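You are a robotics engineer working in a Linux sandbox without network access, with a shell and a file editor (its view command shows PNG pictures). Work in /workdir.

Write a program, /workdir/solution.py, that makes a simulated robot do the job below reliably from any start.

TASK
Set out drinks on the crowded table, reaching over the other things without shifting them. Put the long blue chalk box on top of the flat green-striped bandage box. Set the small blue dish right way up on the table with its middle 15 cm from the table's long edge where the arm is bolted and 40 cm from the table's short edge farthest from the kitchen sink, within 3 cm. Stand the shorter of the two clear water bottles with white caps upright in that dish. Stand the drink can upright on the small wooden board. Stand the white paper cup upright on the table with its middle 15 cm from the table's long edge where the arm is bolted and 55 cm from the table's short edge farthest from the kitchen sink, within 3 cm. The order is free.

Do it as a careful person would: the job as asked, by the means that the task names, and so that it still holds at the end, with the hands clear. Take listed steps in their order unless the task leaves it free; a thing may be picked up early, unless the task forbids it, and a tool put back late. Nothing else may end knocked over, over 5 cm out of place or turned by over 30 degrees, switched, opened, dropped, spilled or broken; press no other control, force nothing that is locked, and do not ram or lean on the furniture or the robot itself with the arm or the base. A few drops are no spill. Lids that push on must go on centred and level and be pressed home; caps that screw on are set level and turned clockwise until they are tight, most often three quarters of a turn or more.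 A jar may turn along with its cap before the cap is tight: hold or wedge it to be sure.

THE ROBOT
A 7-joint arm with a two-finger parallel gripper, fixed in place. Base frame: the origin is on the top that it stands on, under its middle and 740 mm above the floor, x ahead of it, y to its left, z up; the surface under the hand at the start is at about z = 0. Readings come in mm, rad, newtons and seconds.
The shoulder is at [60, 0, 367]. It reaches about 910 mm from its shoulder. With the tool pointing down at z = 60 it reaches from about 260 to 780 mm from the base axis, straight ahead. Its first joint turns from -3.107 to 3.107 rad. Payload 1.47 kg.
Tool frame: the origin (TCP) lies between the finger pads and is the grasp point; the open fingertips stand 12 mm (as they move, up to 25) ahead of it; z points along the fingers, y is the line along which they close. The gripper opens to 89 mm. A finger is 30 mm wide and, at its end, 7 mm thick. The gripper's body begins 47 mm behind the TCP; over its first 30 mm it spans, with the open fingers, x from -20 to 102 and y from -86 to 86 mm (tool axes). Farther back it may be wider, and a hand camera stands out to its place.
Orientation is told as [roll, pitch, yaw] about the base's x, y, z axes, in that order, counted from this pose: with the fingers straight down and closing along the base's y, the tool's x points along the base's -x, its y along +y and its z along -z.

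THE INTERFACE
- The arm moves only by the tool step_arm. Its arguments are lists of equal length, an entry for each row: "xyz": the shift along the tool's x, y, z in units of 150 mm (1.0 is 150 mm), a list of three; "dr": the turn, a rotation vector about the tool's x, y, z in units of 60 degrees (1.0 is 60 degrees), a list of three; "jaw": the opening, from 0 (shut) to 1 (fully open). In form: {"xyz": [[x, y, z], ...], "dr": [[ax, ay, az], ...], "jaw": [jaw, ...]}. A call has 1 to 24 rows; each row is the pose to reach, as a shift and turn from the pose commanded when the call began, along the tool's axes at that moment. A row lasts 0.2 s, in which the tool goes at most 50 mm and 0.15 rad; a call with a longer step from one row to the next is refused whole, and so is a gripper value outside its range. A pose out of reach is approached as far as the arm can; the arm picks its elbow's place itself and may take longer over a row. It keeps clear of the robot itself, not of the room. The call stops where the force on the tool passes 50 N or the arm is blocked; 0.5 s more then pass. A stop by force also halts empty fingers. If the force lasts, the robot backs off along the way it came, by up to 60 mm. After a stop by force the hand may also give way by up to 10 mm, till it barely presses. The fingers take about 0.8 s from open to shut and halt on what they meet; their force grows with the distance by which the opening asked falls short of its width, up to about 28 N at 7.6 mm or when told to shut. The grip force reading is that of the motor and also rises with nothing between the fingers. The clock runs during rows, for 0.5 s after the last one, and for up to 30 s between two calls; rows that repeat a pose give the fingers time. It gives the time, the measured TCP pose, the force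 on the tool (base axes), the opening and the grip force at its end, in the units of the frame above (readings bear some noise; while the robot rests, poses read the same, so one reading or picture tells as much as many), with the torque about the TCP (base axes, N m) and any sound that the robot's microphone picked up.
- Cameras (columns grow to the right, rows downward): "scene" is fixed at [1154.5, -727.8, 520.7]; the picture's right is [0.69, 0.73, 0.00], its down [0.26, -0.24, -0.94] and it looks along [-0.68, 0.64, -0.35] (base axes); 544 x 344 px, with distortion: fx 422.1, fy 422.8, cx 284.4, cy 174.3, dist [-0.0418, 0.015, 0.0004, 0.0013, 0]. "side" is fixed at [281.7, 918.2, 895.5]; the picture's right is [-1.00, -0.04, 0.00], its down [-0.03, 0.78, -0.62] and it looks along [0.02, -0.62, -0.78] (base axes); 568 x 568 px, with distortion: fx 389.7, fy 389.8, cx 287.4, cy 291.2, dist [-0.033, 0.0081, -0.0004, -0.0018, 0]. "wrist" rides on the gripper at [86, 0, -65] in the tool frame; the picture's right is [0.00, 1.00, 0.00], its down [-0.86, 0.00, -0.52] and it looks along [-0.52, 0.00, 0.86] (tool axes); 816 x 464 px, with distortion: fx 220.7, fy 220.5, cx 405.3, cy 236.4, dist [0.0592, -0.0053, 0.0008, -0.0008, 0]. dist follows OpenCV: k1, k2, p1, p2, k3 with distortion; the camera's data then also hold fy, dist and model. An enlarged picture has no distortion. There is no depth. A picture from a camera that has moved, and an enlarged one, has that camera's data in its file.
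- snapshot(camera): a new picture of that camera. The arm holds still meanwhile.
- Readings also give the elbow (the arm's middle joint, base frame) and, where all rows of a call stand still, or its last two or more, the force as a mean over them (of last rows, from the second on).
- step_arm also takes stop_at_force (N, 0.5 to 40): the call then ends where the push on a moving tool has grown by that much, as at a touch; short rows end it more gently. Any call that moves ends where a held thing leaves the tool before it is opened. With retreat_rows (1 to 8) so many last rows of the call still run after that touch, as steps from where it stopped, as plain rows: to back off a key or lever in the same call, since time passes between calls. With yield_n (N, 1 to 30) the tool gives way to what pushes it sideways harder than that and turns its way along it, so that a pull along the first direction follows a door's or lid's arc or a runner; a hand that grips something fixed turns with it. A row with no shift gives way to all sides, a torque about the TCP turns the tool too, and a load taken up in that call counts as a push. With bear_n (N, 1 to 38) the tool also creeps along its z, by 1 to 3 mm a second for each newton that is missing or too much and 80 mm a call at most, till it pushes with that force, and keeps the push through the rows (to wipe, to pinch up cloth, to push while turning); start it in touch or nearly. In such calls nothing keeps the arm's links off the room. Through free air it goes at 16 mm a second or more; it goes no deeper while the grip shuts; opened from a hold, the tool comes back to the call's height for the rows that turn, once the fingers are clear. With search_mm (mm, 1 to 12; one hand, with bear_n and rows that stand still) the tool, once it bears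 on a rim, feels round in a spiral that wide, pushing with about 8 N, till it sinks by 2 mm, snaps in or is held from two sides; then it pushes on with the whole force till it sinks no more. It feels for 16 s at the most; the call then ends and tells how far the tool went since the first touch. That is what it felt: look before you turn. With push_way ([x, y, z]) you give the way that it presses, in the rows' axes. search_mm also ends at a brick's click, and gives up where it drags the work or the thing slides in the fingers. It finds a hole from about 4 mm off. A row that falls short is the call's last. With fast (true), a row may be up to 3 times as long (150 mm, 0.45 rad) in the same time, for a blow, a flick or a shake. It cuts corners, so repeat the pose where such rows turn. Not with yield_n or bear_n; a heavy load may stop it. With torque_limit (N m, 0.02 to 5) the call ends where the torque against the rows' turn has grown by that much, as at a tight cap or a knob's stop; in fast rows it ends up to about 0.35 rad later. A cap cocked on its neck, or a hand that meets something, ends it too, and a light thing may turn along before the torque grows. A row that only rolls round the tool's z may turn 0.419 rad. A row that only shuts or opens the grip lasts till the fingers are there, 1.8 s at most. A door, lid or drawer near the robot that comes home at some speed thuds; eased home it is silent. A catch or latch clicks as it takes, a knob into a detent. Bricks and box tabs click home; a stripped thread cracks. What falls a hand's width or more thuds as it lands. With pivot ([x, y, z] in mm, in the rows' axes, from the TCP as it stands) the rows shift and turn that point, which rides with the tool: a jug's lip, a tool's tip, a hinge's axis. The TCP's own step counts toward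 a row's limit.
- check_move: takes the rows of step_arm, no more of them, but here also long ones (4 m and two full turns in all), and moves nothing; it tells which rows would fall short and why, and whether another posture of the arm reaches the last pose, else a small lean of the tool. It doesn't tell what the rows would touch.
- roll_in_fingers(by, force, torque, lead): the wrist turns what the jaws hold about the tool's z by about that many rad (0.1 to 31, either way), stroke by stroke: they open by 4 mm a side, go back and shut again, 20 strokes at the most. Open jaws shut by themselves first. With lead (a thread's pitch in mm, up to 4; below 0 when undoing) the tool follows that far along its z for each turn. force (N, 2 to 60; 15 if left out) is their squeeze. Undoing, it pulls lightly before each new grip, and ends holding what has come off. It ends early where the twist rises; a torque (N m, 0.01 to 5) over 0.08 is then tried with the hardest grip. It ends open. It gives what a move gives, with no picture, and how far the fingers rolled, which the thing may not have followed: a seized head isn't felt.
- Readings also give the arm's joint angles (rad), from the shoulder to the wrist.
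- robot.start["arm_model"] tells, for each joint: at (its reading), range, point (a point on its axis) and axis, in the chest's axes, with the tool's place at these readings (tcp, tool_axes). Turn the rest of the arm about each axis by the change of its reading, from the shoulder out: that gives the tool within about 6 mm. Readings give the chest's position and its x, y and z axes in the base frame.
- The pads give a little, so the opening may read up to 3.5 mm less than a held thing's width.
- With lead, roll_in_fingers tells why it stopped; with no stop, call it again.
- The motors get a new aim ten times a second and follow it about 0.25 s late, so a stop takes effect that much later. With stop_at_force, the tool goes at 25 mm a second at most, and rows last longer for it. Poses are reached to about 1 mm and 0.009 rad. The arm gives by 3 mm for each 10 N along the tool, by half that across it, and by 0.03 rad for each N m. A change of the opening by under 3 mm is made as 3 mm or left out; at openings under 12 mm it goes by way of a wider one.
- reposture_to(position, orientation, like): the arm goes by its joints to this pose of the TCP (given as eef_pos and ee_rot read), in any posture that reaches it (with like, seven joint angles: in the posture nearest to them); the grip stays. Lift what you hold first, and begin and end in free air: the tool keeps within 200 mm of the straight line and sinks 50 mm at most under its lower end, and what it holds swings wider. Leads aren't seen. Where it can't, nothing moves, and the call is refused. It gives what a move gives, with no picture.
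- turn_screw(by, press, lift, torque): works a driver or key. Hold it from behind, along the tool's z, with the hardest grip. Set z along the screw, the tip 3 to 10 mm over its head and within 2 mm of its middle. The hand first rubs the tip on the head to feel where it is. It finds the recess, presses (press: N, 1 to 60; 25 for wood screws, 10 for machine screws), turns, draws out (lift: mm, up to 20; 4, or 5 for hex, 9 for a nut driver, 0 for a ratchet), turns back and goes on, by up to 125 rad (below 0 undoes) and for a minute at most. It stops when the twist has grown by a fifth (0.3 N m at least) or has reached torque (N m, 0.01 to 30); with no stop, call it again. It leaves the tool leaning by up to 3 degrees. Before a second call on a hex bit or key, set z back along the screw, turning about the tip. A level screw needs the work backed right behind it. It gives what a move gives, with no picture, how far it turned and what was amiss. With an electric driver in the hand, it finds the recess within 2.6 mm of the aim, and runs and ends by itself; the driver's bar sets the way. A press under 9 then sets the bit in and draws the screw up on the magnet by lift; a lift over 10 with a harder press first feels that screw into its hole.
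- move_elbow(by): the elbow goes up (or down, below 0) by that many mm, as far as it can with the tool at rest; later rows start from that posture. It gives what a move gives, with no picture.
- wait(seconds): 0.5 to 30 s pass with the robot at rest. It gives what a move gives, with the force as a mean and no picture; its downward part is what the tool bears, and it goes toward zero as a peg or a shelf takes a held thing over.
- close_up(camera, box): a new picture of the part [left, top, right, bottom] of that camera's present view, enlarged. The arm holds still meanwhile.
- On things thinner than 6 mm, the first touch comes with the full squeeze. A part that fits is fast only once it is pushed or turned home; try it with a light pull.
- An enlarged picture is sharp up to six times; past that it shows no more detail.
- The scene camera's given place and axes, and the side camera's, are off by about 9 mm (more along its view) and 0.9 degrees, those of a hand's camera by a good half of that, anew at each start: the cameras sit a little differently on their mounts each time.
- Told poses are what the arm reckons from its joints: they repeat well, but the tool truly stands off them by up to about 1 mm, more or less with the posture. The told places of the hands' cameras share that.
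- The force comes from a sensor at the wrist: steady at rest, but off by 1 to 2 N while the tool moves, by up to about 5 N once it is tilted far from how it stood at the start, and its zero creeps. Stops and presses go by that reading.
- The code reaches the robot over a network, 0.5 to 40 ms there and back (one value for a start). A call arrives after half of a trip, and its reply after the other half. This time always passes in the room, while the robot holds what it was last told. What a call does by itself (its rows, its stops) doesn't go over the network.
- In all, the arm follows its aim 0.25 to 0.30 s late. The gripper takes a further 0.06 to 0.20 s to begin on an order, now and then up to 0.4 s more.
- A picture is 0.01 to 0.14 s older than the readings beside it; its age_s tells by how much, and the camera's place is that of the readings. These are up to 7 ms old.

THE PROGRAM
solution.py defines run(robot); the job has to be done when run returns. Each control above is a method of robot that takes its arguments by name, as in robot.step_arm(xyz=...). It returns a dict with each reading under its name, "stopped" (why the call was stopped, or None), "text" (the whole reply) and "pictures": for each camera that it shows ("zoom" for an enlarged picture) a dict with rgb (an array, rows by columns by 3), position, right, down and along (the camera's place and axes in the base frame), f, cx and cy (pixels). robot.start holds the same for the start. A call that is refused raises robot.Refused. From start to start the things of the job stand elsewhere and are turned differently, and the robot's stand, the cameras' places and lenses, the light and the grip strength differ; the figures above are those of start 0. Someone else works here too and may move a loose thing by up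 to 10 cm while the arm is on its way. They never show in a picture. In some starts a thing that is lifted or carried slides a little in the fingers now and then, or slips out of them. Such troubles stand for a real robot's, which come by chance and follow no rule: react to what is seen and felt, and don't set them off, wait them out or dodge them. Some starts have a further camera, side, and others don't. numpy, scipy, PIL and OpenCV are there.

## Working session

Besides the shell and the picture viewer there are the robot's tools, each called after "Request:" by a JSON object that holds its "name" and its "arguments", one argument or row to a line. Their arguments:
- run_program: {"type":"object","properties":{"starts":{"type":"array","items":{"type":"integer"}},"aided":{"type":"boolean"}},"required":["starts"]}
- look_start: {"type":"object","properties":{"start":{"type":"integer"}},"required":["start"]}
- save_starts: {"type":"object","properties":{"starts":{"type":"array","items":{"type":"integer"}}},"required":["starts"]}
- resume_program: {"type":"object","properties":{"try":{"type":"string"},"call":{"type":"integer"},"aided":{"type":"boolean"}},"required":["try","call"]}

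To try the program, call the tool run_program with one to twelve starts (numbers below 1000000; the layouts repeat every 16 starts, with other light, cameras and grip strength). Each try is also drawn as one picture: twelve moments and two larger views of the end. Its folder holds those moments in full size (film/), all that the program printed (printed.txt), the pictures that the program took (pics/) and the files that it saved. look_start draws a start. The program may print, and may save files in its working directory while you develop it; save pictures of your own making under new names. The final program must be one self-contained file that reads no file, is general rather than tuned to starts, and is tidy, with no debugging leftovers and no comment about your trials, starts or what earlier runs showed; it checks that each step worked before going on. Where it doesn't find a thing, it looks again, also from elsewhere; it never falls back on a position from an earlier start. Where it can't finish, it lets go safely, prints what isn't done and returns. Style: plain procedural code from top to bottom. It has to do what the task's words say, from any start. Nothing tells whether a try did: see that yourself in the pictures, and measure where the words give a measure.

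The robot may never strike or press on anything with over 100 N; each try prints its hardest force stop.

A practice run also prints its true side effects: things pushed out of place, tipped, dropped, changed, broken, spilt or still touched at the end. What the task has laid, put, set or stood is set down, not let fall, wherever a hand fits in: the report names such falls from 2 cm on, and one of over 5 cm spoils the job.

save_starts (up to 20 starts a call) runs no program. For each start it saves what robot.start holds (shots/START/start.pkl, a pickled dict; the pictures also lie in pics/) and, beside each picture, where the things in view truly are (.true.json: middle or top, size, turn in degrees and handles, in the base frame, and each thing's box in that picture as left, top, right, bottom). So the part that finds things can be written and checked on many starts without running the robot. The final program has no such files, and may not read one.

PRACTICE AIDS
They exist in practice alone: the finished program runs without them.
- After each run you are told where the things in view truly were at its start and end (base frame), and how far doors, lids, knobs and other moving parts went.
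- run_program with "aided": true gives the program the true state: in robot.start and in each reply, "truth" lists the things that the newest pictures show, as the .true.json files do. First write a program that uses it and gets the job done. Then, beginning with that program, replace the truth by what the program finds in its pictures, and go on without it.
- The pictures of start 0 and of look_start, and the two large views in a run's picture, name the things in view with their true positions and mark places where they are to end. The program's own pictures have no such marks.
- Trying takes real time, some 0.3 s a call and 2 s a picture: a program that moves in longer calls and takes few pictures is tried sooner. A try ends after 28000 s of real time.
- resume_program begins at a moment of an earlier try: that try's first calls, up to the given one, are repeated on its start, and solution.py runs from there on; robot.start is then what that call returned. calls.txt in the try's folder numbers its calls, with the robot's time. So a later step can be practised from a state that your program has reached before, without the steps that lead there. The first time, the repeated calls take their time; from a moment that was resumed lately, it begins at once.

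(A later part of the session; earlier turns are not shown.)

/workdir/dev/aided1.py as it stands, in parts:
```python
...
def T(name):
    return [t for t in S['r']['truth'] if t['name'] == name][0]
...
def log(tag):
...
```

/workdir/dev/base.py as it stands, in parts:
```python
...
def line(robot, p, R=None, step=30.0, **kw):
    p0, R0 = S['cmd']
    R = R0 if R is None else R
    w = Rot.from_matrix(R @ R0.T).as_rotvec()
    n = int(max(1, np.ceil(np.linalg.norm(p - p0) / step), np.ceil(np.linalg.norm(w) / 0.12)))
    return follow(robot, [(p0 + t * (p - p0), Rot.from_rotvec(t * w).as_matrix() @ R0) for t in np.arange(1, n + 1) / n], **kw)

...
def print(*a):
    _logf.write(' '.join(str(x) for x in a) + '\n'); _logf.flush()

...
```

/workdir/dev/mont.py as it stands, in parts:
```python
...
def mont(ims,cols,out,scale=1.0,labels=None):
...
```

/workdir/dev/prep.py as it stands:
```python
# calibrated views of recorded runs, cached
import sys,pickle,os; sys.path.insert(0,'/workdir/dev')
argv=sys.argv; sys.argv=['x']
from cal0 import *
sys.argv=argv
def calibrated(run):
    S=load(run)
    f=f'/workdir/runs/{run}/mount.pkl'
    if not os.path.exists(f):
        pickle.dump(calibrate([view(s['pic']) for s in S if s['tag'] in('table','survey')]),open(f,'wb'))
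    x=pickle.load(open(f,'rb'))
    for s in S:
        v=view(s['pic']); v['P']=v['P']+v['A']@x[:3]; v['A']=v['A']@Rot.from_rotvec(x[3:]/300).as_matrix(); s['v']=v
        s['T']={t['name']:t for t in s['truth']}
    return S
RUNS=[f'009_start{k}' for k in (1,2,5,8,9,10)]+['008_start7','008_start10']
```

View /workdir/tmp/a.png

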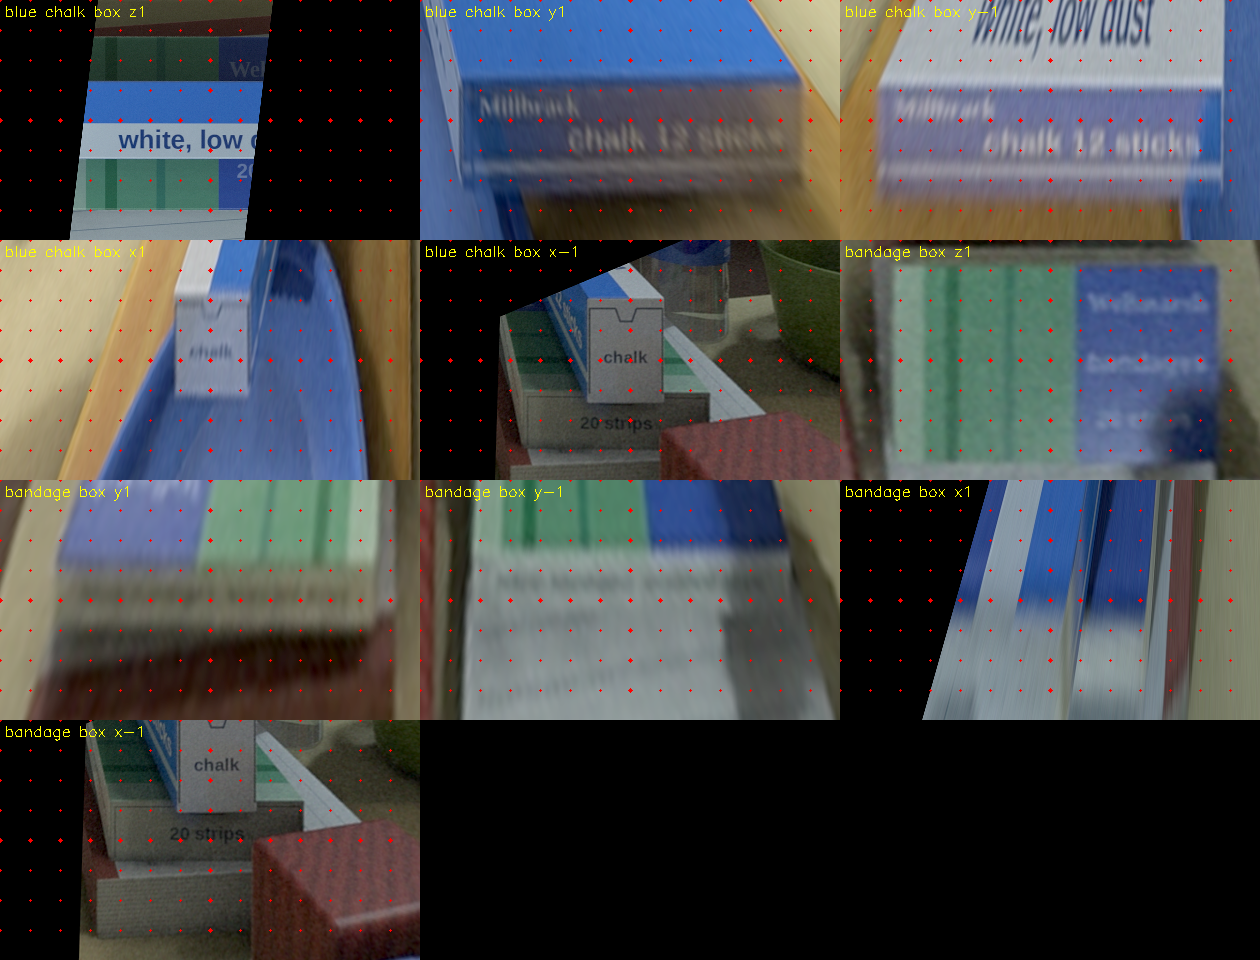

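```bash
cd /workdir && mkdir -p src && cat > src/a_geometry.py <<'E'
"""Set out drinks on a crowded table.

The hand camera surveys the table, painted shapes are fitted to its pictures to find the things,
and they are moved one by one until each is seen in its place.
Lengths are in mm and angles in degrees; a pose is a 4 x 4 matrix in the base frame.
"""
from itertools import combinations, product
from types import SimpleNamespace

import cv2
import numpy as np
from numpy.linalg import inv, norm
from scipy import ndimage
from scipy.optimize import least_squares
from scipy.spatial.transform import Rotation

# ---------------------------------------------------------------- geometry

UP = np.array([0.0, 0.0, 1.0])
DOWN = np.diag([-1.0, 1.0, -1.0])           # the tool's axes at zero roll, pitch and yaw
SHOULDER = np.array([60.0, 0.0, 367.0])


def turn(axes, *angles):
    return Rotation.from_euler(axes, np.squeeze(angles), degrees=True).as_matrix()


def pose(place, axes=np.eye(3)):
    result = np.eye(4)
    result[:3, :3], result[:3, 3] = axes, place
    return result


def shifted(at, by):
    return pose(at[:3, 3] + by, at[:3, :3])


def carried(at, points):
    """Points given in the frame of a pose, in the base frame."""
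    return np.asarray(points) @ at[:3, :3].T + at[:3, 3]


def between(a, b, part):
    twist = Rotation.from_matrix(b[:3, :3] @ a[:3, :3].T).as_rotvec()
    return pose(a[:3, 3] + part * (b[:3, 3] - a[:3, 3]),
                Rotation.from_rotvec(part * twist).as_matrix() @ a[:3, :3])


def distance(a, b):
    return norm(a[:3, 3] - b[:3, 3])


def angle(a, b):
    return np.degrees(Rotation.from_matrix(a[:3, :3].T @ b[:3, :3]).magnitude())


def heading(yaw):
    return np.array([np.cos(np.radians(yaw)), np.sin(np.radians(yaw)), 0.0])


def yaw_of(vector):
    return np.degrees(np.arctan2(vector[1], vector[0]))


def tilt_of(at):
    return np.degrees(np.arccos(np.clip(at[2, 2], -1, 1)))


def polar(place):
    """Distance and bearing of a place from the arm's first axis."""
    out = place[:2] - SHOULDER[:2]
    return norm(out), yaw_of(out)


def lattice(*ticks):
    return np.stack(np.meshgrid(*ticks, indexing="ij"), axis=-1).astype(float)


def hand_boxes(opening):
    """The hand as boxes (x, y and z ranges) in the tool frame: fingers, knuckles and links."""
    half = opening / 2
    tip = np.sqrt(55 ** 2 - (half - 9.5) ** 2) - 30.4
    parts = [(15, half, half + 8, tip, tip - 16), (15, half, half + 12, tip - 16, tip - 38),
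             (17, half, half + 27, tip - 38, tip - 62), (19, max(half - 25, 0), half + 45, tip - 62, -100)]
    return [((-x, x), (side * y0, side * y1), (z0, z1)) for x, y0, y1, z0, z1 in parts for side in (-1, 1)]


E
cat > src/b_shapes.py <<'E'
# ---------------------------------------------------------------- the things and their looks

# Middle and spread of each colour as (log red/green, log blue/green, log green), against the table top.
PAINTS = {
    "table": ((0.0, 0.0, 0.0), (0.06, 0.1, 1.6)),
    "wood": ((0.22, -0.38, -0.3), (0.11, 0.28, 1.4)),
    "blue": ((-0.6, 0.95, -0.9), (0.45, 0.4, 1.4)),
    "navy": ((-0.25, 0.9, -1.6), (0.28, 0.4, 1.2)),
    "teal": ((-0.6, 0.02, -0.6), (0.33, 0.24, 1.4)),
    "white": ((-0.09, 0.31, -0.2), (0.09, 0.14, 1.0)),
    "paper": ((-0.02, 0.23, -0.2), (0.07, 0.11, 1.1)),
    "dark": ((-0.07, -0.05, -1.7), (0.2, 0.6, 1.3)),
}


def sample(place, normal, paint, area=0.0, edge=(0, 0, 0), beyond=None):
    """A patch of surface, or a piece of its border that runs anticlockwise round it.

    With the normal of the surface beyond it, the border shows only where it is the outline.
    """
    beyond = -normal if beyond is None else beyond
    return np.r_[place, normal, beyond, edge, area, list(PAINTS).index(paint)]


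def panel(corner, along, across, paint):
    """Samples of a painted rectangle that faces the way of along x across."""
    corner, along, across = np.array([corner, along, across], float)
    normal = np.cross(along, across)
    area = norm(normal)
    rows = [sample(corner + a * along + b * across, normal / area, paint, area / 15)
            for a, b in product((0.1, 0.3, 0.5, 0.7, 0.9), (0.2, 0.5, 0.8))]
    for side in (along, across, -along, -across):
        count = int(norm(side) / 14) + 2
        rows += [sample(corner + side * (k + 0.5) / count, normal / area, paint, edge=side / count)
                 for k in range(count)]
        corner = corner + side
    return rows


def lathe(*profile):
    """Samples of a round thing, from (radius, height, paint up to the next point), bottom first."""
    rows, step = [], 2 * np.pi / 24
    points = np.array([(r, 0, z) for r, z, _ in profile], float)
    runs = np.diff(points, axis=0)
    normals = np.cross([0, 1, 0], runs) / norm(runs, axis=1)[:, None]
    for k, (run, normal) in enumerate(zip(runs, normals)):
        paint, count = profile[k][2], int(norm(run) / 14) + 1
        if paint is None:
            continue
        left, right = turn("z", -7.5) @ normal, turn("z", 7.5) @ normal
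        for place in points[k] + np.outer(np.arange(count) + 0.5, run / count):
            rows += [sample(place, normal, paint, place[0] * step * norm(run) / count),
                     sample(place, left, paint, edge=run / count, beyond=right),
                     sample(place, right, paint, edge=-run / count, beyond=left)]
        for place, other, way in ((points[k], k - 1, 1), (points[k + 1], k + 1, -1)):
            if place[0] > 0:
                beyond = normals[other] if profile[other][2] == paint else None
                rows.append(sample(place, normal, paint, edge=(0, way * place[0] * step, 0), beyond=beyond))
    spins = [turn("z", 15 * k) for k in range(24)]
    return [np.r_[(row[:12].reshape(4, 3) @ spin.T).ravel(), row[12:]] for spin in spins for row in rows]


def shape(size, rows, is_round=False):
    rows = np.array(rows, np.float32)
    return SimpleNamespace(size=np.array(size, float), is_round=is_round, place=rows[:, :3], normal=rows[:, 3:6],
                           beyond=rows[:, 6:9], edge=rows[:, 9:12], area=rows[:, 12], paint=rows[:, 13].astype(int))


CHALK, BANDAGES, BOARD = "chalk box", "bandage box", "wooden board"
DISH, CAN, CUP, BOTTLE = "blue dish", "drink can", "paper cup", "small water bottle"
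SHAPES = {
    CHALK: shape((112, 26, 36),
                 panel((-56, -1, 18), (112, 0, 0), (0, 14, 0), "blue")
                 + panel((-56, -13, 18), (112, 0, 0), (0, 12, 0), "white")
                 + panel((-56, -13, -18), (112, 0, 0), (0, 0, 36), "blue")
                 + panel((56, 13, -18), (-112, 0, 0), (0, 0, 36), "blue")
                 + panel((56, -13, -18), (0, 26, 0), (0, 0, 36), "white")
                 + panel((-56, 13, -18), (0, -26, 0), (0, 0, 36), "white")),
    BANDAGES: shape((108, 66, 21),
                    panel((-43, -33, 10.5), (51, 0, 0), (0, 66, 0), "teal")
                    + panel((8, -33, 10.5), (46, 0, 0), (0, 66, 0), "blue")),
    BOARD: shape((205, 122, 11), panel((-102.5, -61, 3), (205, 0, 0), (0, 122, 0), "wood")),
    DISH: shape((98, 98, 26), lathe((0, -13, "blue"), (35, -13, "blue"), (46, -1, "blue"), (48.7, 12, "blue"),
                                    (0, 12, None)), True),
    CAN: shape((53, 53, 106), lathe((0, -53, "dark"), (22, -53, "dark"), (26.4, -45, "dark"), (26.4, 36, "dark"),
                                    (21, 48, "dark"), (21, 53, "dark"), (0, 53, None)), True),
    CUP: shape((81, 81, 70), lathe((0, -35, "paper"), (28, -35, "paper"), (38.5, 31, "paper"), (41, 34, "paper"),
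                                   (40, 36, "paper"), (0, 36, None)), True),
    BOTTLE: shape((50, 50, 126), lathe((24.7, -22, "navy"), (24.7, 22, None), (15.3, 53, "white"),
                                       (15.3, 66, "white"), (0, 67, None)), True),
}


E
cat > src/c_match.py <<'E'
# ---------------------------------------------------------------- finding things in pictures

def log_colours(rgb):
    red, green, blue = cv2.split(np.log(cv2.GaussianBlur(rgb.astype(np.float32), (0, 0), 1.0) + 4))
    return cv2.merge([red - green, blue - green, green])


def likeness(colours, paint):
    middle, spread = np.array(PAINTS[paint], np.float32)
    off = np.square(colours - middle) @ spread ** -2
    return 1 / (1 + off * off)


def project(view, points):
    local = (points - view.eye[:3, 3].astype(np.float32)) @ view.eye[:3, :3].astype(np.float32)
    return (local[..., :2] * (view.focal / np.maximum(local[..., 2:], 1)) + view.middle).astype(np.float32)


def pick(image, pixels):
    return cv2.remap(image, pixels, None, cv2.INTER_LINEAR)


def develop(view, table_colour):
    """Add to a view its colours, a map of each paint, and the part that the hand leaves clear."""
    view.colours = log_colours(view.rgb) - np.float32(table_colour)
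    view.clear = np.ones(view.rgb.shape[:2], np.uint8)
    for box in hand_boxes(view.opening):
        corners = project(view, carried(view.tool, lattice(*box).reshape(-1, 3)))
        cv2.fillConvexPoly(view.clear, cv2.convexHull(corners.astype(np.int32)), 0)
    view.clear = cv2.erode(view.clear, np.ones((7, 7)), borderValue=0)
    view.paints = np.array([255 * likeness(view.colours, paint) for paint in PAINTS], np.uint8)


def match(name, poses, views, blur):
    """How well the thing fits the views (0 to 1) at each of several poses near the first one."""
    thing = SHAPES[name]
    poses = np.asarray(poses, np.float32)
    sums, weights = np.zeros((2, len(poses))), np.array([[300.0], [30.0]])
    for view in views:
        sight = np.float32(carried(inv(poses[0]), view.eye[:3, 3])) - thing.place
        facing = np.einsum("ij,ij->i", sight, thing.normal)
        seen = np.flatnonzero((facing > 0) & (np.einsum("ij,ij->i", sight, thing.beyond) < 0))
        if len(seen):
            seen = seen[pick(view.clear, project(view, carried(poses[0], thing.place[None, seen])))[0] > 0]
        skin, rim = seen[thing.area[seen] > 0], seen[thing.area[seen] == 0]
        if not len(skin) or not len(rim):
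            continue
        far = norm(sight, axis=1)
        inward = np.cross(sight[rim] / far[rim, None], thing.edge[rim])
        area, length = thing.area[skin] * facing[skin] / far[skin], norm(inward, axis=1) + 1e-6
        inward *= (np.maximum(blur, 1.5 * far[rim] / view.focal) / length)[:, None]
        points = np.vstack([thing.place[skin], thing.place[rim] + inward, thing.place[rim] - inward])
        pixels = project(view, points @ poses[:, :3, :3].transpose(0, 2, 1) + poses[:, None, :3, 3])
        inner, outer = np.split(pick(view.colours, pixels[:, len(skin):]), 2, axis=1)
        change = np.square(inner - outer) @ np.float32([12, 8, 5])
        height, width = view.clear.shape
        pixels[..., 1] = np.clip(pixels[..., 1], 0, height - 1) + height * thing.paint[np.r_[skin, rim, rim]]
        painted = pick(view.paints.reshape(-1, width), pixels) / np.float32(255)
        on_skin, inside, outside = np.split(painted, [len(skin), len(skin) + len(rim)], axis=1)
        sums += [on_skin @ area, (change / (1 + change) * (1 + inside * (2 - outside)) / 3) @ length]
        weights += [[area.sum()], [length.sum()]]
    colour, outline = sums / weights
    return colour ** 0.35 * outline ** 0.65


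def fit(name, start, views, freedom, blurs, count=80):
    """Improve a pose by a narrowing random search; the rows of freedom are the shifts and turns to try."""
    random = np.random.default_rng(0)
    spread, at = np.eye(len(freedom)), start
    for blur in blurs:
        tries = random.standard_normal((count // 2, len(freedom))) @ np.linalg.cholesky(spread).T
        tries = np.vstack([np.zeros(len(freedom)), tries, -tries])
        best = tries[np.argsort(-match(name, nudged(at, tries @ freedom), views, blur))[:10]]
        share = np.log(11 / np.arange(1, 11))
        share /= share.sum()
        at = nudged(at, [share @ best @ freedom])[0]
        spread = 0.25 * spread + 0.7 * best.T @ (share[:, None] * best)
    return match(name, [at], views, blurs[-1])[0], at


def nudged(at, steps):
    steps = np.asarray(steps)
    poses = np.tile(at, (len(steps), 1, 1))
    poses[:, :3, 3] += steps[:, :3]
    poses[:, :3, :3] = Rotation.from_rotvec(steps[:, 3:], degrees=True).as_matrix() @ at[:3, :3]
    return poses


E
cat > dev/lib.py <<'E'
import sys,glob,time; sys.path.insert(0,'/workdir/dev')
from prep import calibrated,RUNS,mont
for _f in sorted(glob.glob('/workdir/src/*.py')): exec(compile(open(_f).read(),_f,'exec'))
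TN={CHALK:'blue chalk box',BANDAGES:'bandage box',BOARD:'small wooden board',DISH:'blue dish',CAN:'drink can',CUP:'paper cup',BOTTLE:'small water bottle'}
def tpose(t): return pose(t['centre'],turn('ZY',t['yaw'],-t['tilt']))
def views_of(run,tags=None):
    S=calibrated(run);V=[];T={}
    for s in S[:11]: T.update(s['T'])
    for s in S:
        v=s['v'];T={**T,**s['T']}
        V.append(SimpleNamespace(rgb=v['rgb'],eye=pose(v['P'],v['A']),focal=np.float32(v['f']),middle=np.float32(v['c']),tool=pose(*s['pose']),opening=s['width'],tag=s['tag'],T=T))
    X=carried(tpose(V[0].T[TN[BOARD]]),[[(x,y,-6) for x in(-100,0,100,200) for y in(200,250,300)]])
    c=np.vstack([pick(log_colours(v.rgb),project(v,X))[0] for v in V[:11]]);ref=np.median(c[c[:,2]>4],0)
    V=[v for v in V if tags is None or any(t in v.tag for t in tags)]
    for v in V: develop(v,ref)
    return V
def draw(v,name,at,im=None,col=(0,0,255),k=1):
    if im is None: im=cv2.resize((255*(v.rgb[:,:,::-1]/255)**.7).astype(np.uint8),None,fx=k,fy=k,interpolation=cv2.INTER_CUBIC)
    t=SHAPES[name];s=carried(inv(at),v.eye[:3,3])-t.place
    m=((s*t.normal).sum(1)>0)&((s*t.beyond).sum(1)<0)&(t.area==0)
    for a,b in zip(*[(project(v,carried(at,t.place[m]+g*t.edge[m]))+.5)*k-.5 for g in(-.25,.25)]):
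        cv2.line(im,tuple(np.clip(a*16,-1e6,1e6).astype(int).tolist()),tuple(np.clip(b*16,-1e6,1e6).astype(int).tolist()),col,1,cv2.LINE_AA,4)
    return im
def crop(v,im,at,half=80,k=1,size=300):
    c=project(v,at[:3,3])*k;h=k*half*v.focal/max(30,(at[:3,3]-v.eye[:3,3])@v.eye[:3,2]);s=size/2/h
    return cv2.warpAffine(im,np.array([[s,0,size/2-s*c[0]],[0,s,size/2-s*c[1]]]),(size,size),flags=cv2.INTER_AREA)
E
python - <<'E'
exec(open('/workdir/dev/lib.py').read())
V=views_of('009_start2');out=[]
for n in (CHALK,DISH,CAN,CUP,BOTTLE):
    vs=[v for v in V if v.tag.startswith(TN[n])][:4];at=tpose(vs[0].T[TN[n]])
    t=time.time();sc,f=fit(n,shifted(at,[6,-6,5]),vs,np.diag([6,6,6,0,0,5.])[[0,1,2,5]],[5,4,3,2,2,1.5,1,1,1,1])
    print(n,match(n,[at],vs,1),sc,(f-at)[:3,3].round(1),time.time()-t)
    out+=[crop(v,draw(v,n,at,k=2),at,k=2,size=340) for v in vs]
mont(out,4,'/workdir/tmp/a.png')
out=[]
for v in [V[1]]+[v for v in V if v.tag.endswith('low')]:
    im=(255*(v.rgb[:,:,::-1]/255)**.5).astype(np.uint8);cv2.drawContours(im,cv2.findContours(v.clear,cv2.RETR_LIST,1)[0],-1,(0,0,255));out.append(im[160:])
mont(out,2,'/workdir/tmp/b.png',.8)
E
```

```text
chalk box [0.38889664] 0.6410815405124287 [0.6 2.1 0.4] 0.045664310455322266
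blue dish [0.52759153] 0.820442989074255 [-0.   2.3  0.3] 0.04091238975524902
drink can [0.32750028] 0.3957725641424606 [-1.3  1.7  0.4] 0.050653696060180664
paper cup [0.4301962] 0.5120590380857332 [-1.9  2.7  2.4] 0.04186224937438965
small water bottle [0.32699371] 0.5382033709737019 [-0.4  2.5  1.2] 0.03740191459655762
```

View /workdir/tmp/a.png

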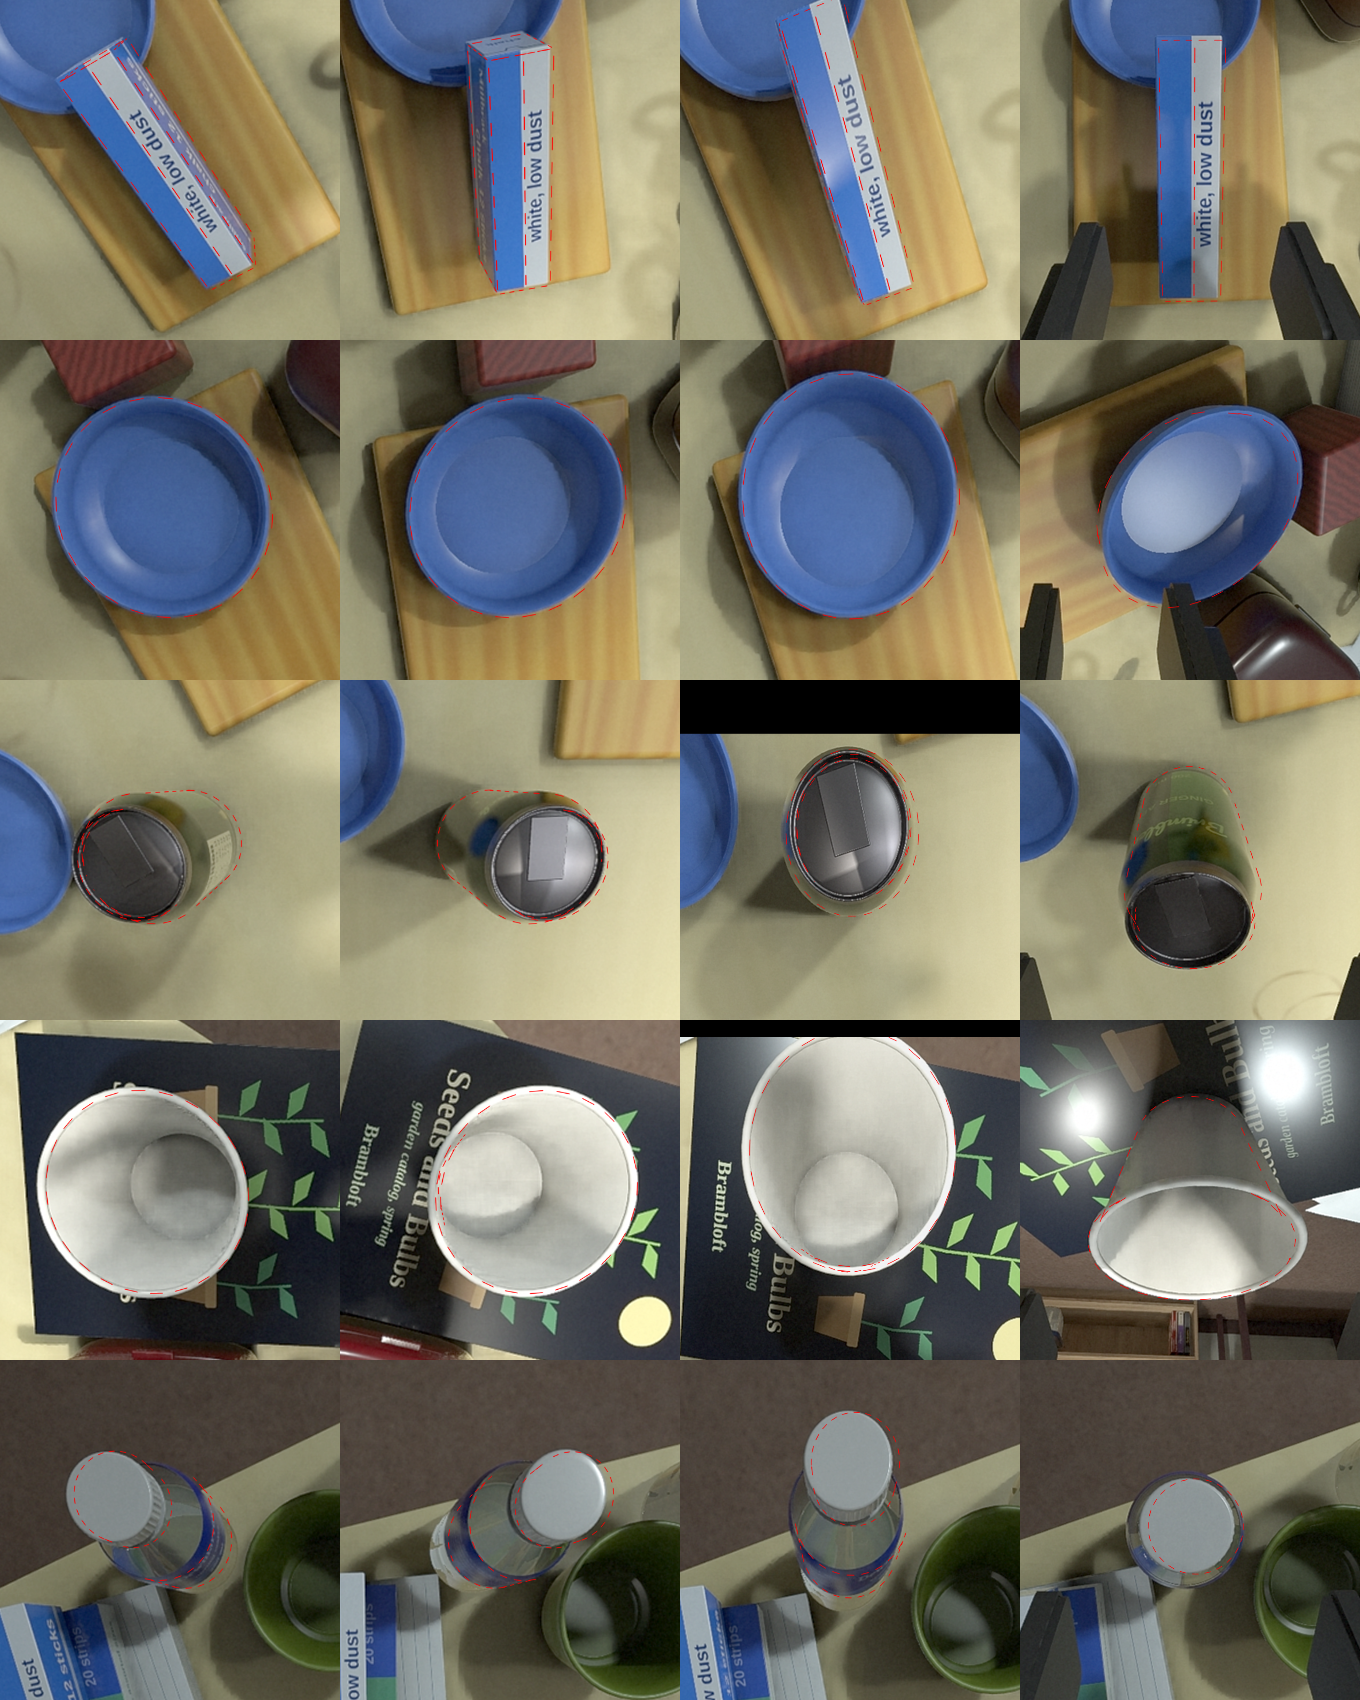

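View /workdir/tmp/b.png

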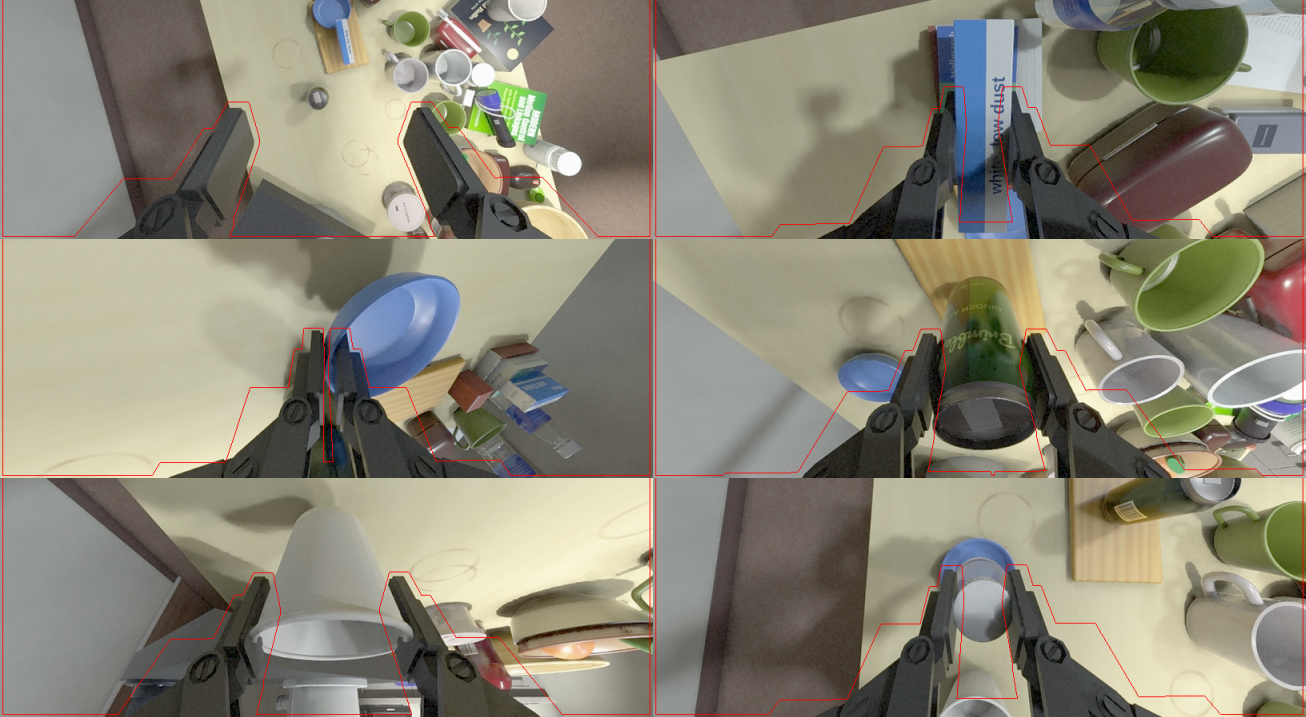

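```bash
cd /workdir && python - <<'E'
import re
s=open('src/b_shapes.py').read()
s=s.replace('''    "dark": ((-0.07, -0.05, -1.7), (0.2, 0.6, 1.3)),
''','''    "steel": ((0.0, 0.3, -1.0), (0.09, 0.15, 2.2)),
    "olive": ((-0.1, -0.15, -1.3), (0.25, 0.4, 1.2)),
''')
open('src/b_shapes.py','w').write(s.replace('"dark"','"olive"'))
s=open('src/a_geometry.py').read()
s=s.replace("(17, half, half + 27, tip - 38, tip - 62), (19, max(half - 25, 0), half + 45, tip - 62, -100)]","(17, half, half + 19, tip - 38, tip - 58), (19, max(half - 25, 0), half + 42, tip - 58, -100)]")
open('src/a_geometry.py','w').write(s)
E
cat > tmp/tune.py <<'E'
exec(open('/workdir/dev/lib.py').read())
PR={DISH:[(0,-13,"blue"),(35,-13,"blue"),(46,-1,"blue"),(48.7,12,"blue"),(0,12,None)],
CAN:[(0,-53,"steel"),(22,-53,"olive"),(26.4,-45,"olive"),(26.4,36,"olive"),(21,48,"steel"),(21,53,"steel"),(0,53,None)],
CUP:[(0,-35,"paper"),(28,-35,"paper"),(39.5,32,"paper"),(42,35,"paper"),(41,37,"paper"),(0,37,None)],
BOTTLE:[(24.7,-22,"navy"),(24.7,22,None),(15.3,53,"white"),(15.3,66,"white"),(0,66,None)]}
for n in PR:
    D=[]
    for run in RUNS[:6]:
        V=views_of(run,[TN[n],'survey'])
        vs=[v for v in V if v.tag.startswith(TN[n])][:4]
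        if not vs: continue
        t=vs[0].T[TN[n]]
        if t['tilt']>2: continue
        vs=[v for v in V if not v.tag.endswith('low') and norm(np.subtract(v.T[TN[n]]['centre'],t['centre']))<0.5]
        D.append([vs,tpose(t),tpose(t)])
    pr=[list(p) for p in PR[n]]
    def setp(pr):
        if pr[0][0]==0: pr[0][1]=pr[1][1]
        pr[-1][1]=pr[-2][1]
        SHAPES[n]=shape(SHAPES[n].size,lathe(*pr),True)
    def refit():
        for d in D: d[2]=fit(n,d[2],d[0],np.eye(6)[:3]*1.5,[2,1,1,1,1,1])[1]
    def val(): return np.mean([match(n,[d[2]]+[shifted(d[2],UP*z) for z in(-1,-.5,.5,1)],d[0],1).max() for d in D])
    setp(pr)
    for it in range(4):
        refit();b=val()
        for i,p in enumerate(pr):
            if p[0]==0: continue
            for j,ds in((0,(-1,-.4,.4,1)),(1,(-4,-1.5,1.5,4))):
                for d in ds:
                    p[j]+=d;setp(pr);v=val()
                    if v>b+0.0007:b=v
                    else:p[j]-=d
        setp(pr)
        print(n,round(b,3),[(round(a,1),round(z,1)) for a,z,_ in pr],np.mean([(d[2]-d[1])[:3,3] for d in D],0).round(1))
    print([((d[2]-d[1])[:3,3].round(1).tolist(),round(float(match(n,[d[2]],d[0],1)[0]),2)) for d in D])
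E
python tmp/tune.py
```

```text
blue dish 0.778 [(0, -13.0), (35.0, -13.0), (44.6, 4.5), (48.7, 12.0), (0, 12.0)] [-0.1  0.5  0.5]
blue dish 0.784 [(0, -7.5), (33.6, -7.5), (44.6, 4.5), (48.7, 12.0), (0, 12.0)] [-0.2  0.5  0.3]
blue dish 0.784 [(0, -7.5), (33.6, -7.5), (44.6, 4.5), (48.7, 12.0), (0, 12.0)] [-0.2  0.5  0.2]
blue dish 0.784 [(0, -7.5), (33.6, -7.5), (44.6, 4.5), (48.7, 12.0), (0, 12.0)] [-0.2  0.5  0.2]
[([1.8, 0.4, 1.7], 0.81), ([-0.1, 2.4, 0.1], 0.79), ([-1.5, -1.4, 0.3], 0.79), ([-0.6, -0.3, 0.4], 0.77), ([-2.3, 1.8, -0.9], 0.77), ([1.6, 0.3, -0.1], 0.77)]
drink can 0.497 [(0, -53.0), (22.0, -53.0), (25.0, -45.0), (25.0, 36.0), (21.0, 49.5), (21.0, 51.5), (0, 51.5)] [-0.7  0.3  0.5]
drink can 0.505 [(0, -53.0), (22.0, -53.0), (25.0, -45.0), (24.6, 37.5), (21.4, 49.5), (20.6, 51.5), (0, 51.5)] [-0.5  0.2  1.3]
drink can 0.508 [(0, -53.0), (22.0, -53.0), (25.0, -45.0), (24.6, 39.0), (21.4, 49.5), (20.6, 51.5), (0, 51.5)] [-0.5  0.3  1.8]
drink can 0.508 [(0, -53.0), (22.0, -53.0), (25.0, -45.0), (24.6, 39.0), (21.4, 49.5), (20.6, 51.5), (0, 51.5)] [-0.5  0.3  1.8]
[([2.3, -0.8, 2.9], 0.5), ([-0.9, 2.0, 1.4], 0.54), ([-1.8, -1.4, 1.7], 0.51), ([-1.3, -0.1, 2.1], 0.5), ([-1.6, 1.1, 0.6], 0.51), ([0.2, 0.8, 2.1], 0.49)]
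paper cup 0.672 [(0, -33.5), (27.0, -33.5), (40.9, 26.5), (43.4, 35.0), (41.0, 37.0), (0, 37.0)] [-0.6  0.4  0.1]
paper cup 0.679 [(0, -33.5), (27.0, -33.5), (40.9, 26.5), (43.0, 35.0), (41.0, 37.0), (0, 37.0)] [-0.5  0.3 -0.3]
paper cup 0.68 [(0, -33.5), (27.0, -33.5), (40.9, 26.5), (43.0, 35.0), (41.0, 37.0), (0, 37.0)] [-0.4  0.3 -0. ]
paper cup 0.68 [(0, -33.5), (27.0, -33.5), (40.9, 26.5), (43.0, 35.0), (41.0, 37.0), (0, 37.0)] [-0.4  0.3 -0. ]
[([1.6, 0.2, 1.2], 0.68), ([0.4, 1.9, 0.0], 0.68), ([-1.5, -1.4, -0.1], 0.66), ([-1.7, -0.7, 0.2], 0.68), ([-1.6, 1.5, -0.6], 0.66), ([0.5, 0.2, -0.8], 0.72)]
small water bottle 0.619 [(23.7, -20.5), (23.3, 22.0), (14.9, 54.5), (14.9, 66.0), (0, 66.0)] [-0.2  0.2  2.9]
small water bottle 0.625 [(23.7, -20.5), (23.3, 22.0), (14.9, 54.5), (14.9, 66.0), (0, 66.0)] [-0.6  0.2  2.2]
small water bottle 0.625 [(23.7, -20.5), (23.3, 22.0), (14.9, 54.5), (14.9, 66.0), (0, 66.0)] [-0.6  0.2  2.2]
small water bottle 0.625 [(23.7, -20.5), (23.3, 22.0), (14.9, 54.5), (14.9, 66.0), (0, 66.0)] [-0.6  0.2  2.2]
[([2.2, -0.3, 3.7], 0.59), ([-1.2, 2.5, 2.8], 0.64), ([-2.1, -1.3, 1.8], 0.63), ([-1.1, -1.1, 2.2], 0.63), ([-2.0, 1.2, 1.1], 0.63), ([0.5, -0.0, 1.6], 0.63)]
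```

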